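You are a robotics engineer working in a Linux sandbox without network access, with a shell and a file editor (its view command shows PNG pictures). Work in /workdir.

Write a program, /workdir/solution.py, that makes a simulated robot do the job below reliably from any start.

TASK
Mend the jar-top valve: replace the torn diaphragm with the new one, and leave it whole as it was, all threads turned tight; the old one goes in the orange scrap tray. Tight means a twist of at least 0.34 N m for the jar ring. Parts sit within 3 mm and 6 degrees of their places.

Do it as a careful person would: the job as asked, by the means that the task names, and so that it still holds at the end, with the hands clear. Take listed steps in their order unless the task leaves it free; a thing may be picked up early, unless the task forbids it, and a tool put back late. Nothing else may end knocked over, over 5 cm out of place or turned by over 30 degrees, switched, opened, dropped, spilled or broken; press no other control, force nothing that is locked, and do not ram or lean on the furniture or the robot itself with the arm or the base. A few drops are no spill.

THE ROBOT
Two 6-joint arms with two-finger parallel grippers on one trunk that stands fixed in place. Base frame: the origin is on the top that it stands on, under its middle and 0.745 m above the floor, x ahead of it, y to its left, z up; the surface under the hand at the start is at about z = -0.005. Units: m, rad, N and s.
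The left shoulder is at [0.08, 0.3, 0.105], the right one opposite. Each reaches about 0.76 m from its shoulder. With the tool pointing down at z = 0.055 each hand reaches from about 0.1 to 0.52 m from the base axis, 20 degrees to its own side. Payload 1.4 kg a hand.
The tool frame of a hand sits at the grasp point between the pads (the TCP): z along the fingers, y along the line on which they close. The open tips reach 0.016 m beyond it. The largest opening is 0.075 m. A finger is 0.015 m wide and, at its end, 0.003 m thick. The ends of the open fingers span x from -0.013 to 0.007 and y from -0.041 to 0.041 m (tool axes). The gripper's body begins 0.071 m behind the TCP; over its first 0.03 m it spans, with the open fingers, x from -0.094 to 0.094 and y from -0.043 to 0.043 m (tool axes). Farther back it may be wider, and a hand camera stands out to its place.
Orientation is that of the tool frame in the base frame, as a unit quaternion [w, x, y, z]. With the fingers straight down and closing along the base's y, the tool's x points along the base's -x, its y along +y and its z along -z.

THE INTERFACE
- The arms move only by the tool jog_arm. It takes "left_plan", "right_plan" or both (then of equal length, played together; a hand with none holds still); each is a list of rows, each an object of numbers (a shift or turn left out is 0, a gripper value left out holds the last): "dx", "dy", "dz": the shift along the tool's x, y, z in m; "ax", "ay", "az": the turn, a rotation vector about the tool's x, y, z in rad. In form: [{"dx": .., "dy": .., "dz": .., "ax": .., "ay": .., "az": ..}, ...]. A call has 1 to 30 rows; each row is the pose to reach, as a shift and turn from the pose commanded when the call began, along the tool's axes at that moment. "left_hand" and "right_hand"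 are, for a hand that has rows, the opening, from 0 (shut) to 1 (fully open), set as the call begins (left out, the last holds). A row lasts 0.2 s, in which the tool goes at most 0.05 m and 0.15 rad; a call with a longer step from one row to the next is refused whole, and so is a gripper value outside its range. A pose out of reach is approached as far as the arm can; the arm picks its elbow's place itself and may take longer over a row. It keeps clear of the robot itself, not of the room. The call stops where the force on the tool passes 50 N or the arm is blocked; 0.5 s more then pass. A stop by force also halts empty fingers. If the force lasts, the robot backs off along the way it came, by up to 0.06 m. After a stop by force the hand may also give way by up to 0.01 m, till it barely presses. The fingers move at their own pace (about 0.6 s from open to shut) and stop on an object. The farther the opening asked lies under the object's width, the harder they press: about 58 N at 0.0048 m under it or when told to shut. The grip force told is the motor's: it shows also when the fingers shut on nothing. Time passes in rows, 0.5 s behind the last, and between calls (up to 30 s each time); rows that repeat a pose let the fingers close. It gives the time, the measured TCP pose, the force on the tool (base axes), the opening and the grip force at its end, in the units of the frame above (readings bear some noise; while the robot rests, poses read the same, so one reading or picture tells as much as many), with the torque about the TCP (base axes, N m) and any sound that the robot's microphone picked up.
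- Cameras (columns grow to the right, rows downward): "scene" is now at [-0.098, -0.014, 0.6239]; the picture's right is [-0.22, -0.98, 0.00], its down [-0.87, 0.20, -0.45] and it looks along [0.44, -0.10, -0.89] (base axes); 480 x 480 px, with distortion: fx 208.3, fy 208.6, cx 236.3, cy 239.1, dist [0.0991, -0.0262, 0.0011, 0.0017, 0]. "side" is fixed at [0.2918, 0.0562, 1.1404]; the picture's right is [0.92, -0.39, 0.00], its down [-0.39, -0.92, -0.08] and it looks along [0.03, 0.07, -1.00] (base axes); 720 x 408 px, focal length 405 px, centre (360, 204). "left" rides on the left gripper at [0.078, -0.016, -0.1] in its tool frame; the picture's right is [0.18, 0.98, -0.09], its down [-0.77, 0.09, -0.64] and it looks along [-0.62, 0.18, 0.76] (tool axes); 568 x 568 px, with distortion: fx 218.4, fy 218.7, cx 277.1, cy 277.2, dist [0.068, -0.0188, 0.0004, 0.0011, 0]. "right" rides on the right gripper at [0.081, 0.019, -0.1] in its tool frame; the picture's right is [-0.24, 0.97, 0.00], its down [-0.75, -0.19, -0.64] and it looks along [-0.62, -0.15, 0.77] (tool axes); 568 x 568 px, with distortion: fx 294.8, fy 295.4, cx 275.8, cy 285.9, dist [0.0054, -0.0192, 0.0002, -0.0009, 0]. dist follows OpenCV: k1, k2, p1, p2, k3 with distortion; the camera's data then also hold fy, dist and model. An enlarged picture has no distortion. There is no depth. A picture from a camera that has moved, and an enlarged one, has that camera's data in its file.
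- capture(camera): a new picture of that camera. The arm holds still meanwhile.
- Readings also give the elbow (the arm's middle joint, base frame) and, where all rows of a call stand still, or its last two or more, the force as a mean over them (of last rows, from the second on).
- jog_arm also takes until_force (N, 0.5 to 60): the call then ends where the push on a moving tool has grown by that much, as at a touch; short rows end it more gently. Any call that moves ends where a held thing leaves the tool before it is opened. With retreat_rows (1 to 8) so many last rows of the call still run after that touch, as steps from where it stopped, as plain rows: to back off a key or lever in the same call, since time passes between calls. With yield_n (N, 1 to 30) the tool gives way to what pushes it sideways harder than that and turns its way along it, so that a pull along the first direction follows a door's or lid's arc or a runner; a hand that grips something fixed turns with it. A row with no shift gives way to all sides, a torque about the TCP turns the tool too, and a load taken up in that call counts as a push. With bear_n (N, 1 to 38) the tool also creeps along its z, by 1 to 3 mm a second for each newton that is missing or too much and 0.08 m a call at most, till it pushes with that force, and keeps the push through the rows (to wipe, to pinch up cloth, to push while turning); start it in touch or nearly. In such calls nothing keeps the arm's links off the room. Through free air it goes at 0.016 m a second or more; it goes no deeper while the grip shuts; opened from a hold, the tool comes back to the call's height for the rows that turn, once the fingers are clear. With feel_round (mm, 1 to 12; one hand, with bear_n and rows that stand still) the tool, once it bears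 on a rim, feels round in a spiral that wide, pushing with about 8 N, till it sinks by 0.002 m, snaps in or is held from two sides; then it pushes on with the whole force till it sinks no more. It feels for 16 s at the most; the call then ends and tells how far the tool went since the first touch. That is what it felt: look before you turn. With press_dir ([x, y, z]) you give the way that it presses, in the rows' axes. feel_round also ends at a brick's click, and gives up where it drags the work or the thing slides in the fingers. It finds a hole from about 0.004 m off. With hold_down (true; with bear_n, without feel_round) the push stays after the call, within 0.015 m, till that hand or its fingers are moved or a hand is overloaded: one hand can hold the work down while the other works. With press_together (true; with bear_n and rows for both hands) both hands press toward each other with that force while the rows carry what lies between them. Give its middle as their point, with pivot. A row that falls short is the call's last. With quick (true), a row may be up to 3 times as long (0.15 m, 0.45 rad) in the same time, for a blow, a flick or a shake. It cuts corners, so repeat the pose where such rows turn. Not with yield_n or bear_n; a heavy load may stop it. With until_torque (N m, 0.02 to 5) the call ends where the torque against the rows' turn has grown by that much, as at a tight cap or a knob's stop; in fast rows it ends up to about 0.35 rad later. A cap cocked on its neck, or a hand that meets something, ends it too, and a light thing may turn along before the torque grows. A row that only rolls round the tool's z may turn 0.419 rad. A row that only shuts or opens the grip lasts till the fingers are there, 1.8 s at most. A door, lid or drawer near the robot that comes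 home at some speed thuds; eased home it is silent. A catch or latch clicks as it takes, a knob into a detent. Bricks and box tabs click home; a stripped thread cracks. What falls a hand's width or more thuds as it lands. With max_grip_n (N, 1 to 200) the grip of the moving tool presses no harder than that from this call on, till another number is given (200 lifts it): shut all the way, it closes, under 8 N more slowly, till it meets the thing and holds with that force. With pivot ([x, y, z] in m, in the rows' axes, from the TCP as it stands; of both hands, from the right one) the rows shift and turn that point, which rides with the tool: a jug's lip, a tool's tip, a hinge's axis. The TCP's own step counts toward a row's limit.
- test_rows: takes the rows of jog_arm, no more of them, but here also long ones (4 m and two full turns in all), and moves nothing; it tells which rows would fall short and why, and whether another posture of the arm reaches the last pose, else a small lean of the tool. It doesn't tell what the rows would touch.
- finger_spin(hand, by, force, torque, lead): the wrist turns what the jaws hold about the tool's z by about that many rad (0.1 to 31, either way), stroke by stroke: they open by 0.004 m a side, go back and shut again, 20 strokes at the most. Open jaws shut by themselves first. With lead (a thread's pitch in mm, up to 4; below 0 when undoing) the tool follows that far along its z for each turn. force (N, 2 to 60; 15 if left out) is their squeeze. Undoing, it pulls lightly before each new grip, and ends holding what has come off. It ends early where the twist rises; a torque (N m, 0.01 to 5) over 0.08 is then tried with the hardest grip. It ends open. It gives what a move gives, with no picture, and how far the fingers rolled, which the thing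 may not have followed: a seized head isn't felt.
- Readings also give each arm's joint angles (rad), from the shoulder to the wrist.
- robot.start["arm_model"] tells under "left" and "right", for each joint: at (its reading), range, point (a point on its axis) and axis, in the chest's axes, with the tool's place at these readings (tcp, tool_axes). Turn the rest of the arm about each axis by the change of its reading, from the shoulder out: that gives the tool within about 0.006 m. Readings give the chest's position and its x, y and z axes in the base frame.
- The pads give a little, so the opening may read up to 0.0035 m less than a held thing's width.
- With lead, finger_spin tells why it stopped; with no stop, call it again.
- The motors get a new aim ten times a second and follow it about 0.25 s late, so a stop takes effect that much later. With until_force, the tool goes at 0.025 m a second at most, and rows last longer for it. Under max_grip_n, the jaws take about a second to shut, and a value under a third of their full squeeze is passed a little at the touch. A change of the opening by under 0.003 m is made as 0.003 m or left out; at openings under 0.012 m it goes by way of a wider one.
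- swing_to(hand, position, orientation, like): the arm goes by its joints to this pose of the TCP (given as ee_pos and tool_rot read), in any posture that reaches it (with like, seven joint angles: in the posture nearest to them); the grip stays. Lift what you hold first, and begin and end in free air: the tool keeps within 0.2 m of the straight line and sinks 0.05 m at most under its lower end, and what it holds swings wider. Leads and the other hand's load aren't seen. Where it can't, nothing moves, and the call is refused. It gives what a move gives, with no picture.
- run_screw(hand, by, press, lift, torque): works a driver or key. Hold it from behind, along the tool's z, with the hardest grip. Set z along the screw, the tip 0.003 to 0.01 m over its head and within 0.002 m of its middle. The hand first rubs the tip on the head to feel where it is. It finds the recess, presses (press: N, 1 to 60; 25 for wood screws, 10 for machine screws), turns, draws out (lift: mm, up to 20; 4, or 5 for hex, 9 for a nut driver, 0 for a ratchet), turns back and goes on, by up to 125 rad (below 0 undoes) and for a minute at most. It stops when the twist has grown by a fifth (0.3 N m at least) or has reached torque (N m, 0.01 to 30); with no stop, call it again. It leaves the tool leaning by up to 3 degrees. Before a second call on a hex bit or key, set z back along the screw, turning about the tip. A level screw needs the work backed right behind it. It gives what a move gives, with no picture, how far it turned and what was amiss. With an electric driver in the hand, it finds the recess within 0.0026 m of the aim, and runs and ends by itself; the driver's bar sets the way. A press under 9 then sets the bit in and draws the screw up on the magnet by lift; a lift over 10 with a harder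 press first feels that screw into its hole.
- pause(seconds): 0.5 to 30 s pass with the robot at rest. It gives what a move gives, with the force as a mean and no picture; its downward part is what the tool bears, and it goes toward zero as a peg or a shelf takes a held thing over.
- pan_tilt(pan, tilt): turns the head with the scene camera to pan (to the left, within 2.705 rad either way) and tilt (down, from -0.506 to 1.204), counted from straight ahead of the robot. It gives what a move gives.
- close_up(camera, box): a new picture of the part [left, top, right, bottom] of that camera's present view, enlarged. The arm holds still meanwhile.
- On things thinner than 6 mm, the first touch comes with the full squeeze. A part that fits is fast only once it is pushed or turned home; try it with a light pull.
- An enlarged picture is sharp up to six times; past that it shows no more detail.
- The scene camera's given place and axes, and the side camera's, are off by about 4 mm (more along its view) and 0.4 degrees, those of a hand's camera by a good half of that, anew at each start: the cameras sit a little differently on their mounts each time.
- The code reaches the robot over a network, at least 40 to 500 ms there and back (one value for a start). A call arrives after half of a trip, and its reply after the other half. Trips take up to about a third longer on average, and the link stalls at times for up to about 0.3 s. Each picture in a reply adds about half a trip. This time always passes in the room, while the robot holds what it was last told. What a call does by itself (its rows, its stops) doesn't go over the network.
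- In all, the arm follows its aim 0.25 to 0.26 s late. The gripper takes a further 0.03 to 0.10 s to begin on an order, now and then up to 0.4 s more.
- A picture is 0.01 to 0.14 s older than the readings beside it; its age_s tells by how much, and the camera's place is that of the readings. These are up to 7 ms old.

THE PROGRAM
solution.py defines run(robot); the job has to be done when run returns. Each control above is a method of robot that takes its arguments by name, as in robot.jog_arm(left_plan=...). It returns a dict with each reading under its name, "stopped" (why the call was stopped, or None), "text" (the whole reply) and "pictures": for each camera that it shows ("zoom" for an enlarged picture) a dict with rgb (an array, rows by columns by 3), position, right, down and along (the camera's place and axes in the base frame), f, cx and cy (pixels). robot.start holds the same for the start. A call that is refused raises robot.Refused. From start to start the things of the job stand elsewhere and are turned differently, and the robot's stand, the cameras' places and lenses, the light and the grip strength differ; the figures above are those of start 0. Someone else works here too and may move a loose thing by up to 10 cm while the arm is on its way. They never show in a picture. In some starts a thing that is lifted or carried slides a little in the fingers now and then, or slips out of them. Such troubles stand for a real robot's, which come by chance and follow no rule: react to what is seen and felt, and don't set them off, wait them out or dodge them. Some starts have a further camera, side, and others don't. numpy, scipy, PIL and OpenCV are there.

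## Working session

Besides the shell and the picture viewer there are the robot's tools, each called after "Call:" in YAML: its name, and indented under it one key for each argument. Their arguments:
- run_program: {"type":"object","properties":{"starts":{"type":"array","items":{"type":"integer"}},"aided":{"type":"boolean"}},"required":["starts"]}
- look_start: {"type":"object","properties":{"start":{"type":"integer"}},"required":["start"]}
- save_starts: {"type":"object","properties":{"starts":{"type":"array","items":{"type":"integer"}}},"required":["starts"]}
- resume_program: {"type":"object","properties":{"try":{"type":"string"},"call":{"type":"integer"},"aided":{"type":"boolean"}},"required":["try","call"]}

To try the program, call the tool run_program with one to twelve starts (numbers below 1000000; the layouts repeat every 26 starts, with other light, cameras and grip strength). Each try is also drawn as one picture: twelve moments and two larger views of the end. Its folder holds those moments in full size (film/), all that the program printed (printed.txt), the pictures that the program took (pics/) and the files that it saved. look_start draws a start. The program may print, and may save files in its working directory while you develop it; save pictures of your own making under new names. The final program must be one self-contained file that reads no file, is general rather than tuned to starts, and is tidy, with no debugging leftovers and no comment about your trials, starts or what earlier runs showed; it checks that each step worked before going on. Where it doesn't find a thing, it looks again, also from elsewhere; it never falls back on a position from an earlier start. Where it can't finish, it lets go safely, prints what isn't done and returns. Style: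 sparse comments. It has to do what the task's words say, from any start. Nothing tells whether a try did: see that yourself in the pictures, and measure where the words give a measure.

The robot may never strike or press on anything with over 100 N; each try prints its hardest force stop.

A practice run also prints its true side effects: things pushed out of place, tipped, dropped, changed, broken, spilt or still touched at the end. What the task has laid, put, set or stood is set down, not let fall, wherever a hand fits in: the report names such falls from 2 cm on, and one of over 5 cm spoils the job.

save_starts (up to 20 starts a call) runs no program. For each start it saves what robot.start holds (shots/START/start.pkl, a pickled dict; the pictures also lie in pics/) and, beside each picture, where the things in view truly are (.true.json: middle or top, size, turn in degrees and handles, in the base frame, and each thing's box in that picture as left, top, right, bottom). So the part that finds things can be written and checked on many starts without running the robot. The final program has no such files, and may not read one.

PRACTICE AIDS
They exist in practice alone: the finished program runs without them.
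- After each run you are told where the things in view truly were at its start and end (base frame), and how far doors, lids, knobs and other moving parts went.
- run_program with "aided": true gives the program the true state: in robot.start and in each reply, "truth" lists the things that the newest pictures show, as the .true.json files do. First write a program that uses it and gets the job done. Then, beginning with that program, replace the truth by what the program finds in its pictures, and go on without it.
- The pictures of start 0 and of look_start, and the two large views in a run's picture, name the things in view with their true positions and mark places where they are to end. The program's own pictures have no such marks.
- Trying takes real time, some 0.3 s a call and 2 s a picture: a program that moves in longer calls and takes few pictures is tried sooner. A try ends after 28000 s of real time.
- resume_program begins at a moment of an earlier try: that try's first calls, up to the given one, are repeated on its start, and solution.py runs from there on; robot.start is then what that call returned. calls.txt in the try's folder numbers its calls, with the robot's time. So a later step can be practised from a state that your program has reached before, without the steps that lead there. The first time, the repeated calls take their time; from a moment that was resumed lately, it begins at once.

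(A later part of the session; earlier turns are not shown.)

```bash
cd /workdir && ls && wc -l src/*.py && cat src/a_geom.py src/b_view.py src/c_shapes.py
```

```text
__pycache__
dev
old
pics
runs
shots
solution.py
src
start0
  109 src/a_geom.py
  133 src/b_view.py
  184 src/c_shapes.py
   65 src/d_locate.py
  256 src/e_arm.py
  219 src/f_bench.py
   87 src/g_plan.py
  471 src/h_job.py
 1524 total
"""Replace the diaphragm of a jar-top valve.

The valve is taken apart (ring, bonnet, spring, torn diaphragm) and built up again round the
new diaphragm. The arms' readings are too coarse for that, so each grasp and each insertion is
steered by fitting the known outlines of the parts and of the valve's plate to hand pictures.
"""
from dataclasses import dataclass, replace
from itertools import islice, product

import cv2
import numpy as np
from scipy import ndimage
from scipy.optimize import least_squares
from scipy.spatial import ConvexHull
from scipy.spatial.transform import Rotation

MM = 0.001
UP = np.array([0.0, 0.0, 1.0])
DOWN = np.diag([-1.0, 1.0, -1.0])


class Trouble(Exception):
    """A step did not work."""


# ---------------------------------------------------------------- poses

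def rexp(v):
    return cv2.Rodrigues(np.asarray(v, float))[0]


def rlog(R):
    return Rotation.from_matrix(R).as_rotvec()


def rz(angle):
    return rexp([0.0, 0.0, angle])


def unit(v):
    return v / np.maximum(np.linalg.norm(v, axis=-1, keepdims=True), 1e-12)


def norm(v):
    return np.linalg.norm(v, axis=-1)


def wrap(angle):
    return (angle + np.pi) % (2 * np.pi) - np.pi


def pose(R=np.eye(3), p=(0, 0, 0)):
    T = np.eye(4)
    T[:3, :3], T[:3, 3] = R, p
    return T


def inv(T):
    return pose(T[:3, :3].T, -T[:3, :3].T @ T[:3, 3])


def apply(T, X):
    return np.asarray(X) @ T[:3, :3].T + T[:3, 3]


def moved(T, shift=(0, 0, 0), turn=(0, 0, 0)):
    """T shifted and turned about its own origin, both along the outer frame's axes."""
    return pose(rexp(turn) @ T[:3, :3], T[:3, 3] + shift)


def gap(A, B):
    """The shift and the turn that take A to B."""
    return B[:3, 3] - A[:3, 3], rlog(B[:3, :3] @ A[:3, :3].T)


def between(A, B, step, turn):
    """Poses from after A up to B, no farther apart than step and turn."""
    shift, swivel = gap(A, B)
    count = int(max(norm(shift) / step, norm(swivel) / turn)) + 1
    return [moved(A, shift * i / count, swivel * i / count) for i in range(1, count + 1)]


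def about(point, turn):
    """The motion that turns about an axis through point."""
    R = rexp(turn)
    return pose(R, point - R @ point)


def swing(a, b):
    """The least turn that takes the direction a to b."""
    axis = np.cross(a, b)
    return unit(axis) * np.arctan2(norm(axis), a @ b)


def lean(T):
    return np.arccos(np.clip(T[2, 2], -1, 1))


def tilted(R, tilt):
    """R, turned by the least that makes its z lean by tilt."""
    upright = swing(R[:, 2], UP)
    return rexp(upright - unit(upright) * tilt) @ R


def heading(tool):
    """The yaw of a tool that points down."""
    return np.arctan2(-tool[0, 1], tool[1, 1])


# ---------------------------------------------------------------- pictures

class View:
    """A picture with its lens, the pose T of its camera and the mask of what the robot hides in it."""

    def __init__(self, picture):
        self.rgb = np.asarray(picture["rgb"], np.float32)
        self.height, self.width = self.rgb.shape[:2]
        u, _, vt = np.linalg.svd(np.array([picture[k] for k in ("right", "down", "along")]).T)
        self.T = pose(u @ vt, picture["position"])
        self.f = np.array([picture["f"], picture.get("fy", picture["f"])], float)
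        self.c = np.array([picture["cx"], picture["cy"]], float) - 0.5
        self.dist = np.array(picture.get("dist", np.zeros(5)), float)
        self.hidden = np.zeros(self.rgb.shape[:2], bool)

    @property
    def eye(self):
        return self.T[:3, 3]

    def depth(self, X):
        return (np.asarray(X) - self.eye) @ self.T[:3, 2]

    def project(self, X):
        C = (np.asarray(X) - self.eye) @ self.T[:3, :3]
        x, y = np.moveaxis(C[..., :2] / np.maximum(C[..., 2:], 0.005), -1, 0)
        k1, k2, p1, p2, k3 = self.dist
        r2 = np.minimum(x * x + y * y, 3.0)
        k = 1 + r2 * (k1 + r2 * (k2 + r2 * k3))
        xy = np.stack([x * k + 2 * p1 * x * y + p2 * (r2 + 2 * x * x),
                       y * k + 2 * p2 * x * y + p1 * (r2 + 2 * y * y)], -1)
        return np.clip(xy * self.f + self.c, -1e4, 1e4)

    def rays(self, uv):
        xy = ((np.asarray(uv, float) - self.c) / self.f).reshape(-1, 1, 2)
        xy = cv2.undistortPoints(xy, np.eye(3), self.dist)[:, 0]
        rays = unit(np.c_[xy, np.ones(len(xy))]) @ self.T[:3, :3].T
        return rays.reshape(np.shape(uv)[:-1] + (3,))

    def at_height(self, uv, z):
        rays = self.rays(uv)
        return self.eye + rays * ((z - self.eye[2]) / np.minimum(rays[..., 2:], -0.02))

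    def pixels(self):
        return np.dstack(np.meshgrid(np.arange(self.width), np.arange(self.height)))

    def warmth(self, blur=0.8):
        """Red over blue, as a logarithm."""
        image = cv2.GaussianBlur(self.rgb, (0, 0), blur) + 12
        return np.log(image[..., 0] / image[..., 2])

    def inside(self, uv, margin=2):
        return ((uv >= margin) & (uv <= np.array([self.width, self.height]) - 1 - margin)).all(-1)

    def fill(self, hulls, grow=0):
        """The mask of the convex hulls of these sets of points."""
        mask = np.zeros((self.height, self.width), np.uint8)
        for X in hulls:
            X = X[self.depth(X) > 0.01]
            if len(X) > 2:
                cv2.fillConvexPoly(mask, cv2.convexHull(np.round(self.project(X)).astype(np.int32)), 1)
        return cv2.dilate(mask, disc(grow)) > 0


def disc(radius):
    return cv2.getStructuringElement(cv2.MORPH_ELLIPSE, (2 * int(radius) + 1,) * 2)


def sample(image, uv):
    flat = np.asarray(uv, np.float32).reshape(-1, 2)
    grid = np.resize(flat, (len(flat) // 1024 + 1, 1024, 2))
    out = cv2.remap(np.asarray(image, np.float32), grid, None, cv2.INTER_LINEAR, borderMode=cv2.BORDER_REPLICATE)
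    return out.reshape((-1,) + image.shape[2:])[:len(flat)].reshape(np.shape(uv)[:-1] + image.shape[2:])


def edge_strength(view, uv, normal, reach, blur):
    """How strongly the picture shows an edge across each normal, for offsets within +-reach."""
    image = cv2.GaussianBlur(view.rgb, (0, 0), blur)
    steps = np.arange(-reach - 1, reach + 2)
    along = normal[:, ::-1] * [1, -1]
    spots = (uv[:, None, None] + steps[:, None, None] * normal[:, None, None]
             + np.array([-2.0, 0.0, 2.0])[:, None] * along[:, None, None])
    colour = sample(image, spots)
    across = norm((colour[:, 2:] - colour[:, :-2]).mean(2))
    askew = norm(colour[:, 1:-1, 2] - colour[:, 1:-1, 0]) / 2
    return across, (across - 1.5 * askew) / np.sqrt(colour[:, 1:-1].mean((2, 3)) + 20)


def edge_peaks(view, uv, normal, reach, count=5):
    """Offsets and weights of the strongest edges on each normal."""
    across, strength = edge_strength(view, uv, normal, reach + 1, 0.9)
    a, b, c = across[:, :-2], across[:, 1:-1], across[:, 2:]
    strength = np.where((b >= a) & (b > c), np.maximum(strength[:, 1:-1] - 0.15, 0), 0)
    offset = np.arange(-reach, reach + 1) + np.clip((a - c) / (2 * np.minimum(a - 2 * b + c, -1e-6)), -1, 1)
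    best = np.argsort(-strength, 1)[:, :count]
    strength = np.take_along_axis(strength, best, 1)
    return np.take_along_axis(offset, best, 1), strength / (strength + 0.4)


def on_screen(view, X, tangent):
    uv = view.project(X)
    return uv, unit(view.project(X + 1e-4 * tangent) - uv)[:, ::-1] * [1, -1]


def fit_edges(view, outline, x, spread, reaches):
    """Refine x until outline(x) = (points, tangents, visible) lies on the picture's edges.

    x keeps near zero by about spread. Gives x and the share of the outline that was found.
    """
    x, spread = np.array(x, float), np.asarray(spread, float)
    found = 0.0
    for reach in reaches:
        X, tangent, seen = outline(x, True)
        uv, normal = on_screen(view, X, tangent)
        seen = seen & view.inside(uv, 4) & (sample(view.hidden, uv) < 0.5)
        if seen.sum() < 20:
            return x, 0.0
        uv, normal = uv[seen], normal[seen]
        offset, weight = edge_peaks(view, uv, normal, reach)
        J = np.stack([((view.project(outline(x + d, False)[0][seen]) - uv) * normal).sum(1) * 100
                      for d in np.diag(spread) / 100], 1)
        step = np.zeros(len(x))
        for width in np.geomspace(reach / 2, max(reach / 6, 0.7), 8):
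            miss = offset - (J @ step)[:, None]
            w = weight * np.exp(-0.5 * (miss / width) ** 2)
            share = w.max(1)
            aim = (w ** 3 * offset).sum(1) / ((w ** 3).sum(1) + 1e-30)
            A = J.T * (share * 0.15 / width ** 2)
            step = np.linalg.solve(A @ J + np.eye(len(x)), A @ aim - x / spread)
        x += step * spread
        found = share.sum() / (len(share) + 10)
    return x, found


# ---------------------------------------------------------------- shapes (mm, at nominal size)

class Lathe:
    """A turned solid: its closed profile and its visible rims, both as (radius, height)."""

    def __init__(self, profile, rims=None, frame=np.eye(4)):
        self.profile, self.frame = np.array(profile, float), frame
        self.rims = [(r, z) for r, z in profile if r] if rims is None else rims
        self.radius, self.top = self.profile.max(0)
        self.low = self.profile[:, 1].min() - 2
        solid = np.zeros((int(4 * (self.top - self.low)) + 8, int(4 * self.radius) + 8), np.uint8)
        cv2.fillPoly(solid, [np.round(4 * (self.profile - [0, self.low])).astype(np.int32)], 1)
        self.solid = cv2.erode(solid, disc(2)) > 0

    def outline(self, eye):
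        eye = apply(inv(self.frame), eye)
        points, tangents = [], []
        for r, z in self.rims:
            X = circle(r, z, int(20 + 2 * round(r)))
            points.append(X)
            tangents.append(np.cross(UP, X) / r)
        for (r0, z0), (r1, z1) in zip(self.profile, self.profile[1:]):
            if z1 - z0 > 4 and r0 == r1 > 0:
                z = np.linspace(z0 + 1, z1 - 1, int(np.clip(round(z1 - z0) // 2, 3, 8)))
                for side in (-1, 1):
                    a = np.arctan2(eye[1], eye[0]) + side * np.arccos(min(1, r0 / (norm(eye[:2]) + 1e-9)))
                    points.append([r0 * np.cos(a), r0 * np.sin(a), 0] + z[:, None] * UP)
                    tangents.append(np.tile(UP, (len(z), 1)))
        return apply(self.frame, np.vstack(points)), np.vstack(tangents) @ self.frame[:3, :3].T

    def holds(self, X):
        X = apply(inv(self.frame), X)
        row = np.clip(np.round(4 * (X[..., 2] - self.low)), 0, self.solid.shape[0] - 1)
        column = np.minimum(np.round(4 * np.hypot(X[..., 0], X[..., 1])), self.solid.shape[1] - 1)
        return self.solid[row.astype(int), column.astype(int)]

    def hulls(self):
        return [apply(self.frame, np.vstack([circle(r0, z0), circle(r1, z1)]))
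                for (r0, z0), (r1, z1) in zip(self.profile, self.profile[1:]) if z1 > z0]


class Coil:
    """A right-handed coil spring with a closed turn at each end."""

    def __init__(self, mean_radius, wire, top, turns):
        self.top, self.radius = top, mean_radius + wire
        t = np.linspace(0, turns, 139)
        z = np.interp(t, [0, 1, turns - 1, turns], [wire, 3 * wire, top - 3 * wire, top - wire])
        self.line = np.c_[mean_radius * np.cos(2 * np.pi * t), mean_radius * np.sin(2 * np.pi * t), z]

    def outline(self, eye):
        return self.line, unit(np.gradient(self.line, axis=0))

    def holds(self, X):
        return np.zeros(X.shape[:-1], bool)

    def hulls(self):
        return [np.vstack([circle(self.radius, 0), circle(self.radius, self.top)])]


class Fixture:
    """The valve's body and pipes on their plate; the origin is on the bench, under the valve's axis."""

    top, radius, thickness = 61.5, 100.0, 7.15

    def __init__(self):
        self.corners = rectangle(-101.0, 100.3, -45.0, 45.2, self.thickness)
        label = rectangle(-61.15, 60.45, -42.15, -29.7, self.thickness)
        lines = [np.linspace(a, b, int(norm(b - a) / pitch) + 4)[1:-1]
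                 for loop, pitch in ((self.corners, 3), (label, 5)) for a, b in zip(loop, np.roll(loop, -1, 0))]
        self.lines = np.vstack(lines), np.vstack([unit(np.gradient(X, axis=0)) for X in lines])
        pipe = [(0, 20), (12.9, 20), (12.9, 41.2), (18, 41.2), (17.9, 58), (12.9, 58), (12.9, 70.8),
                (14.5, 70.8), (14.5, 82.8), (12.9, 82.8), (12.9, 90.8), (0, 90.8)]
        self.solids = [Lathe(pipe, [pipe[7], pipe[8], pipe[10]], pose(rexp([0, way, 0]), [-0.35, 0.1, 27.75]))
                       for way in (-np.pi / 2, np.pi / 2)]
        self.solids.append(Lathe([(0, 7), (25, 7), (25.5, self.top), (23.5, self.top), (23.5, 53), (18, 53),
                                  (18, 45), (0, 45)], []))

    def outline(self, eye):
        return [np.vstack(rows) for rows in zip(self.lines, *(s.outline(eye) for s in self.solids[:2]))]

    def holds(self, X):
        return np.any([s.holds(X) for s in self.solids], 0)

    def hulls(self):
        plate = np.vstack([self.corners, self.corners * [1, 1, 0]])
        return [plate] + [np.vstack(s.hulls()) for s in self.solids]


def rectangle(x0, x1, y0, y1, z):
    return np.array([[x0, y0, z], [x1, y0, z], [x1, y1, z], [x0, y1, z]], float)


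def circle(r, z, count=24):
    a = np.linspace(0, 2 * np.pi, count, endpoint=False)
    return np.c_[r * np.cos(a), r * np.sin(a), np.full(count, z)]


class Thing:
    """A shape at the pose T; scale is metres per nominal millimetre."""

    def __init__(self, shape, T, scale):
        self.shape, self.T, self.scale = shape, T, scale

    def at(self, T):
        return Thing(self.shape, T, self.scale)

    def world(self, X):
        return apply(self.T, np.asarray(X) * self.scale)

    def local(self, X):
        return apply(inv(self.T), X) / self.scale

    def point(self, height):
        return self.world(height * UP)

    @property
    def middle(self):
        return self.point(self.shape.top / 2)

    @property
    def size(self):
        """The radius of a ball round the middle that holds it."""
        return np.hypot(self.shape.radius, self.shape.top / 2) * self.scale

    def nudged(self, x):
        """Shifted by x[:3], then tilted by x[3:5] and spun by x[5] about its own middle and axes."""
        R = self.T[:3, :3] @ rexp([x[3], x[4], 0]) @ rz(x[5])
        return self.at(pose(R, self.middle + x[:3] - R[:, 2] * self.shape.top / 2 * self.scale))

    def hulls(self):
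        return [self.world(X) for X in self.shape.hulls()]

    def hides(self, X, eye):
        X, eye = self.local(X), self.local(eye)
        way = np.r_[0.7:8:0.7, 8:130:2.0]
        return self.shape.holds(X[:, None] + unit(eye - X)[:, None] * way[:, None]).any(1)

    def outline(self, eye, others=None):
        """Points and tangents of the edges; with others (things in the way), also which are visible."""
        X, tangent = self.shape.outline(self.local(eye))
        X = self.world(X)
        seen = None if others is None else ~np.any([t.hides(X, eye) for t in (self, *others)], 0)
        return X, tangent @ self.T[:3, :3].T, seen


@dataclass(eq=False)
class Part:
    """A part of the valve and how it is handled; lengths are nominal millimetres, tilts degrees."""

    name: str
    shape: object
    seat: float         # the height of its underside when it is in its place,
    gate: float         # where it meets what guides it,
    clear: float        # and where it is free of all below it
    grips: tuple        # (height, width) where it is held; the last is for when it lies upside down
    force: float
    rests: tuple        # the tilts at which it can lie
    frees: tuple        # the tilts at which it may be let go
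    enough: float = 0.2  # the least fit that counts as seeing it

    def grip(self, thing):
        return self.grips[-1 if lean(thing.T) > 1.2 else 0]


FIXTURE = Fixture()
RING = Part("jar ring",
            Lathe([(26, 0), (29, 0), (29, 17.3), (26.4, 20.3), (18.65, 20.3), (18.65, 15.8), (26, 15.8)]),
            seat=50.5, gate=63, clear=111, grips=((13, 58.3),), force=40, rests=(0, 90, 180), frees=(0, 20, 40, 90))
BONNET = Part("bonnet",
              Lathe([(0, 0), (22.2, 0), (22.2, 9), (17.65, 9), (17.65, 20), (15.1, 25.1), (12.1, 25.1), (12.4, 32),
                     (12.4, 46.35), (12.1, 52.4), (10, 54.5), (0, 54.5)]),
              seat=56.2, gate=62, clear=77, grips=((39, 24.3),), force=35, rests=(0, 103), frees=(0, 12, 24, 103))
SPRING = Part("spring", Coil(8.45, 0.8, 20, 6),
              seat=56.2, gate=71, clear=71, grips=((12, 18.3),), force=15, rests=(0, 90), frees=(0, 12, 90),
              enough=0.1)
TORN = Part("torn diaphragm",
            Lathe([(0, 0), (12.2, 0), (12.2, 6), (22, 6), (22, 8.3), (6.55, 8.3), (6.55, 21.6), (5.1, 23.1),
                   (0, 23.1)]),
            seat=47.7, gate=56, clear=62, grips=((17.5, 13), (7, 44)), force=25, rests=(0, 139, 180),
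            frees=(0, 30, 60, 139))
NEW = replace(TORN, name="new diaphragm")
```

```bash
cd /workdir && cat src/d_locate.py src/e_arm.py
```

```text
# ---------------------------------------------------------------- finding a shape near a guess

def line_field(view, wire=None):
    """Per pixel, the doubled direction across the edge there, or across a bright wire of that radius."""
    if wire is None:
        image = np.sqrt(cv2.GaussianBlur(view.rgb, (0, 0), 1.0) + 20)
        gx, gy = cv2.Sobel(image, -1, 1, 0), cv2.Sobel(image, -1, 0, 1)
        field = np.dstack([(gx * gx - gy * gy).sum(2), 2 * (gx * gy).sum(2)])
        return field / (norm(field)[..., None] + 1.5)
    blur = max(0.8 * wire, 0.8)
    image = cv2.GaussianBlur(np.log(view.rgb[..., :2].mean(2) + 20), (0, 0), blur) * np.float32(blur ** 2 / 4)
    field = np.dstack([cv2.Sobel(image, -1, 0, 2) - cv2.Sobel(image, -1, 2, 0), -2 * cv2.Sobel(image, -1, 1, 1)])
    return field / (norm(field)[..., None] + 0.06)


def search(view, thing, spread, others, steps, wire=None):
    """Anneal a cloud of nudges of thing, in steps of so many mm, to where its lines match the picture best."""
    X, tangent, seen = thing.outline(view.eye, others)
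    keep = np.flatnonzero(seen)[::seen.sum() // 140 + 1]
    if len(keep) < 15:
        return np.zeros(6), 0.0
    R = thing.T[:3, :3]
    X, tangent = (X[keep] - thing.middle) @ R, tangent[keep] @ R
    shown = np.float32(~view.hidden)
    shown[[0, -1]] = shown[:, [0, -1]] = 0
    field = line_field(view, wire) * shown[..., None]
    pixels = view.f[0] * MM / view.depth(thing.middle)
    rng = np.random.default_rng(0)
    x = np.vstack([np.zeros(6), rng.normal(size=(2000, 6)) * spread])
    for step in steps:
        turns = R @ (Rotation.from_rotvec(x[:, 3:] * [1, 1, 0]) * Rotation.from_rotvec(x[:, 3:] * UP)).as_matrix()
        points = X @ turns.swapaxes(1, 2) + (thing.middle + x[:, :3])[:, None]
        uv = view.project(points)
        a, b = np.moveaxis(unit(view.project(points + 1e-4 * tangent @ turns.swapaxes(1, 2)) - uv), -1, 0)
        blur = 0.3 if wire else max(0.6 * step * pixels, 0.5)
        seen = sample(np.dstack([cv2.GaussianBlur(field, (0, 0), blur), shown]), uv)
        match = (seen[..., 0] * (b * b - a * a) - seen[..., 1] * 2 * a * b).mean(1) / (seen[..., 2].mean(1) + 0.3)
        order = np.argsort(-match / (1 + 0.015 * ((x / spread) ** 2).sum(1)))[:int(8 + 30 * min(step, 1))]
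        best, score = x[order], match[order[0]]
        stride = np.minimum(spread / 2, step * MM / np.array([1, 1, 1] + [thing.size] * 3))
        x = np.vstack([best, rng.choice(best, 500) + rng.normal(size=(500, 6)) * stride * rng.random((500, 1))])
    return best[0], score


def locate(view, thing, sideways, upward, tilt, others=(), spin=1e-4):
    """The thing where the picture shows it, within about these spreads of its pose, and how well it fits."""
    spread = np.array([sideways, sideways, upward, tilt, tilt, spin])
    if view.depth(thing.middle) < 0.03:
        return thing, 0.0
    pixels = view.f[0] * MM / view.depth(thing.middle)
    doubt = max(sideways, upward, tilt * thing.size) / MM
    x = np.zeros(6)
    if doubt * pixels > 4:
        x, _ = search(view, thing, spread, others, np.geomspace(max(doubt / 3, 1), 2 / pixels, 5))
    if isinstance(thing.shape, Coil):
        fine = np.r_[np.minimum(spread[:5], [0.002, 0.002, 0.002, 0.1, 0.1]), 20]
        starts = [thing, thing.nudged(x)]
        fits = [search(view, t, fine, others, np.geomspace(1.2, 0.15, 7), 0.8 * pixels) for t in starts]
        best = int(fits[1][1] > 1.05 * fits[0][1])
        return starts[best].nudged(fits[best][0]), fits[best][1]
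    x, found = fit_edges(view, lambda x, check: thing.nudged(x).outline(view.eye, others if check else None),
                         x, spread, (10, 6, 4, 3) if pixels > 2.5 else (6, 4, 2))
    return thing.nudged(x), found


# ---------------------------------------------------------------- the arms

# A finger's edge as its camera sees it, with y counted from the pad.
FINGER = MM * np.array([[-53.7, 0, -55], [-19.2, 0, -0.9], [-4.4, 0, 15.8], [6.6, 0, 15.7], [6.6, 2.85, 15.7],
                        [6.5, 6, -2], [9, 19.8, -48]])
FINGER_ROOT = MM * rectangle(-75, 10, 0, 26, -62)
PALM = MM * np.vstack([rectangle(-94, 14, -50, 50, z) for z in (-60, -100)])
PAD = MM * np.array([0.0, 0.0, 9.0])
# Balls (x, y, z, radius) that stand for a finger and for the rest of the hand.
FINGER_BALLS = MM * np.array([[5, 1.5, 14.3, 2], [-3, 1.5, 14.3, 2], [4, 3, -2, 4], [-16, 3, -2, 4], [1, 7, -25, 9],
                              [-29, 7, -25, 9], [-2, 11, -53, 16], [-42, 11, -53, 16], [-76, 11, -68, 17]])
HAND_BALLS = MM * np.array([[x, y, -90, 26] for x in (-10, -45, -75) for y in (-25, 25)]
                           + [[-44, 0, -135, 36], [-44, 0, -175, 40]])
# The give of each joint, in rad per metre of the hand's lever about it.
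SAG = np.array([0, 0.039, 0.02, 0.08, 0, 0])
BIAS_LIMIT = np.array([0.012] * 3 + [0.08] * 3)
OPEN = 0.075


def angle_about(axis, a, b):
    return np.arctan2(np.linalg.det([axis, a, b]), a @ b - (a @ axis) * (b @ axis))


class Chain:
    """An arm's kinematics: a turntable, three parallel hinges and two wrist axes that cross."""

    def __init__(self, model, chest):
        used = norm(np.array(model["axis"])) > 0.5
        self.axes = unit(np.array(model["axis"])[used]) @ chest[:3, :3].T
        self.points = apply(chest, np.array(model["point"])[used])
        self.limits = np.array(model["range"])[used] - np.array(model["at"])[used, None]
        self.home = chest @ pose(Rotation.from_matrix(np.array(model["tool_axes"]).T).as_matrix(), model["tcp"])
        self.wrist = self.points[5] + self.axes[5] * ((self.points[4] - self.points[5]) @ self.axes[5])

    def joint(self, i, angle):
        R = rexp(self.axes[i] * angle)
        return pose(R, self.points[i] - R @ self.points[i])

    def links(self, q):
        links = [np.eye(4)]
        for i, angle in enumerate(q):
            links.append(links[-1] @ self.joint(i, angle))
        return links[1:]

    def tool(self, q):
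        return self.links(q)[-1] @ self.home

    def solve(self, T):
        a, p = self.axes, self.points
        M = T @ inv(self.home)
        turn = angle_about(a[0], self.wrist - p[0], apply(M, self.wrist) - p[0])
        M = self.joint(0, -turn) @ M
        pitch = angle_about(a[1], a[5], M[:3, :3] @ a[5])
        hinges = rexp(a[1] * pitch)
        R = hinges.T @ M[:3, :3]
        yaw = angle_about(a[4], a[5], R @ a[5])
        roll = angle_about(a[5], a[4], rexp(-a[4] * yaw) @ R @ a[4])
        reach = apply(M, self.wrist) + hinges @ (p[3] - self.wrist) - p[1]
        upper, fore = p[2] - p[1], p[3] - p[2]
        bend = (reach @ reach - upper @ upper - fore @ fore) / (2 * norm(upper) * norm(fore))
        elbow = np.arccos(np.clip(bend, -1, 1)) - angle_about(a[1], upper, fore)
        shoulder = angle_about(a[1], upper + rexp(a[1] * elbow) @ fore, reach)
        return np.array([turn, shoulder, elbow, wrap(pitch - shoulder - elbow), yaw, roll])

    def room(self, q):
        """How far the joints are from their limits, and the elbow from being stretched out."""
        return min((q - self.limits[:, 0] - [0, 0, 0.25, 0, 0, 0]).min(), (self.limits[:, 1] - q).min())

    def sag(self, q):
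        links = self.links(q)
        hand = apply(links[-1] @ self.home, HAND_BALLS[:, :3].mean(0))
        return SAG * [np.linalg.det([L[:3, :3] @ a, hand - apply(L, p), -UP])
                      for L, a, p in zip(links, self.axes, self.points)]


class Link:
    """The robot's calls and its newest readings."""

    def __init__(self, robot):
        self.robot, self.now = robot, dict(robot.start)
        self.lenses = {name: View(picture) for name, picture in robot.start["pictures"].items()}

    def call(self, name, **arguments):
        try:
            reply = getattr(self.robot, name)(**arguments)
        except self.robot.Refused as refusal:
            raise Trouble(f"{name} was refused: {refusal}") from None
        self.now.update(reply)
        return reply

    def capture(self, camera):
        picture = self.call("capture", camera=camera)["pictures"][camera]
        self.lenses[camera] = View(picture)
        return View(picture)

    def close_up(self, camera, point, radius):
        lens = self.lenses[camera]
        half = lens.f[0] * radius * norm(point - lens.eye) / max(lens.depth(point), 0.03) ** 2
        half = int(np.clip(half, lens.width / 13, lens.width / 2 - 1))
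        u, v = np.clip(lens.project(point), half, [lens.width - half, lens.height - half])
        box = [int(u) - half, int(v) - half, int(u) + half, int(v) + half]
        return View(self.call("close_up", camera=camera, box=box)["pictures"]["zoom"])


class Arm:
    """One arm, moved in true poses: its readings are corrected by joint offsets and a shift."""

    def __init__(self, link, side):
        self.link, self.side = link, side
        chest = pose(np.array(link.now["chest axes"]).T, link.now["chest position"])
        self.chain = Chain(link.now["arm_model"][side], chest)
        self.base = self.chain.points[0] * [1, 1, 0]
        self.mount = inv(self.reading) @ link.lenses[side].T
        self.errors, self.calibrated = np.zeros(9), False
        self.resync()

    def read(self, name):
        return self.link.now[f"{self.side}_{name}"]

    @property
    def reading(self):
        w, x, y, z = self.read("tool_rot")
        return pose(Rotation.from_quat([x, y, z, w]).as_matrix(), self.read("ee_pos"))

    @property
    def tool(self):
        return self.true(self.reading, self.errors)

    @property
    def width(self):
        return self.read("grip_width")

    def true(self, reading, errors):
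        q = self.chain.solve(reading)
        change = self.chain.tool(q + errors[:6] + self.chain.sag(q)) @ inv(self.chain.tool(q))
        return moved(change @ reading, errors[6:])

    def correct(self, errors):
        self.aim, self.errors = self.true(self.as_read(self.aim), errors), errors

    def joints(self, T):
        q = self.chain.solve(moved(T, -self.errors[6:]))
        return q, q - self.errors[:6] - self.chain.sag(q - self.errors[:6])

    def as_read(self, T):
        true, read = self.joints(T)
        return self.chain.tool(read) @ inv(self.chain.tool(true)) @ moved(T, -self.errors[6:])

    def reaches(self, T, margin=0.02):
        return self.chain.room(self.chain.solve(moved(T, -self.errors[6:])) - self.errors[:6]) > margin

    def azimuth(self, point):
        return np.arctan2(point[1] - self.base[1], point[0] - self.base[0])

    def eased(self, T, pivot=PAD, most=0.5):
        """T, leaning outward about a point of the tool by as little as the arm needs to get there."""
        point = apply(T, pivot)
        axis = unit(np.cross(point - self.base, UP))
        for angle in np.arange(0, most, 0.03):
            leaning = about(point, axis * angle) @ T
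            if self.reaches(leaning):
                return leaning
        return T

    def balls(self, T, width):
        """Balls (x, y, z, radius) that cover the hand at T, the wrist and the forearm."""
        fingers = [(FINGER_BALLS + [0, width / 2, 0, 0]) * [1, side, 1, 1] for side in (-1, 1)]
        balls = np.vstack([*fingers, HAND_BALLS, np.r_[self.mount[:3, 3], 0.024]])
        balls[:, :3] = apply(T, balls[:, :3])
        links = self.chain.links(self.chain.solve(moved(T, -self.errors[6:])))
        elbow, hinge, motor = (apply(links[i], self.chain.points[i]) + self.errors[6:] for i in (2, 3, 4))
        arm = np.vstack([np.linspace(elbow, hinge, 4), motor])
        return np.vstack([balls, np.c_[arm, np.full(len(arm), 0.05)]])

    def hulls(self):
        """The hulls of the hand, the forearm and the upper arm as they stand."""
        balls = self.balls(self.tool, self.width)
        groups = balls[:-5], balls[-5:], np.vstack([balls[-5], np.r_[self.chain.points[1], 0.05]])
        spokes = np.vstack([circle(1, 0, 8), UP, -UP])
        return [(group[:, None, :3] + group[:, None, 3:] * spokes).reshape(-1, 3) for group in groups]

    def fingers(self, tool):
        """The hulls of what the camera sees of its own hand."""
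        finger = np.vstack([FINGER, FINGER_ROOT]) + [0, self.width / 2, 0]
        return [apply(tool, X) for X in (finger, finger * [1, -1, 1], PALM)]

    def resync(self):
        """After a stop, the robot commands the pose that it read; the hand then hangs a little lower."""
        reading = self.reading
        self.bias = np.r_[0, 0, 0, 0.022 * unit(np.cross(reading[:3, 3] - self.base, UP))]
        self.command, self.aim = moved(reading, self.bias[:3], self.bias[3:]), self.tool

    def follow(self, poses, width=None, **options):
        """Play one row for each pose. Tells why the robot stopped early, if it did."""
        poses = [T for A, B in zip([self.aim] + poses, poses) for T in between(A, B, 0.035, 0.135)]
        for first in range(0, len(poses), 30):
            some = poses[first:first + 30]
            commands = [moved(self.as_read(T), self.bias[:3], self.bias[3:]) for T in some]
            rows = [dict(zip(("dx", "dy", "dz", "ax", "ay", "az"), map(float, np.r_[S[:3, 3], rlog(S[:3, :3])])))
                    for S in inv(self.command) @ commands]
            if width is not None:
                options[f"{self.side}_hand"] = float(np.clip(width / OPEN, 0, 1))
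            reply = self.link.call("jog_arm", **{f"{self.side}_plan": rows}, **options)
            self.command, self.aim = commands[-1], some[-1]
            if reply["stopped"] or "out of reach" in reply["text"]:
                self.resync()
                return reply["stopped"] or f"the {self.side} arm fell short"
        return None

    def go(self, poses, **options):
        stopped = self.follow(poses, **options)
        if stopped:
            raise Trouble(stopped)

    def move(self, goal, step=0.008, turn=0.08, **options):
        self.go(between(self.aim, goal, step, turn), **options)

    def settle(self, goal, within=0.0005, step=0.008, **options):
        """Move to goal through free air, and make up for what the soft joints fall short by."""
        self.move(goal, step, **options)
        for _ in range(4):
            shift, turn = gap(self.tool, goal)
            if norm(shift * [1, 1, 0.3]) < within and norm(turn) < 20 * within:
                break
            self.bias = np.clip(self.bias + np.r_[shift * [1, 1, 0.6], 0.7 * turn], -BIAS_LIMIT, BIAS_LIMIT)
            self.move(goal)

    def grip(self, force):
        self.go([self.aim] * 6, width=0, max_grip_n=force)

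    def open(self, width):
        self.follow([self.aim] * 4, width=width)

    def look(self, point=None, radius=None):
        """A picture, enlarged round point if that is given; its mask hidden covers the hand."""
        tool = self.tool
        self.link.lenses[self.side].T = tool @ self.mount
        view = self.link.capture(self.side) if point is None else self.link.close_up(self.side, point, radius)
        view.T = tool @ self.mount
        view.hidden = view.fill(self.fingers(tool), 2 + view.f[0] / 300)
        return view

    def find_mount(self):
        """Tell from the fingers' edges where the camera really sits on the hand."""
        view, tool = self.look(apply(self.tool, PAD), 0.056), self.tool
        view.hidden[:] = False
        edge = np.vstack([np.linspace(a, b, 22)[1:-1] for a, b in zip(FINGER, FINGER[1:])]) + [0, self.width / 2, 0]
        way = np.repeat(unit(np.diff(FINGER, axis=0)), 20, 0)
        edge, way = (np.vstack([X, X * [1, -1, 1]]) for X in (edge, way))
        shift, found = fit_edges(view, lambda x, _: (apply(tool, edge + x), way @ tool[:3, :3].T, True),
                                 np.zeros(3), [0.0025] * 3, (30, 15, 8, 4, 3))
        if found > 0.3:
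            self.mount = moved(self.mount, -shift)
        return found > 0.3
```

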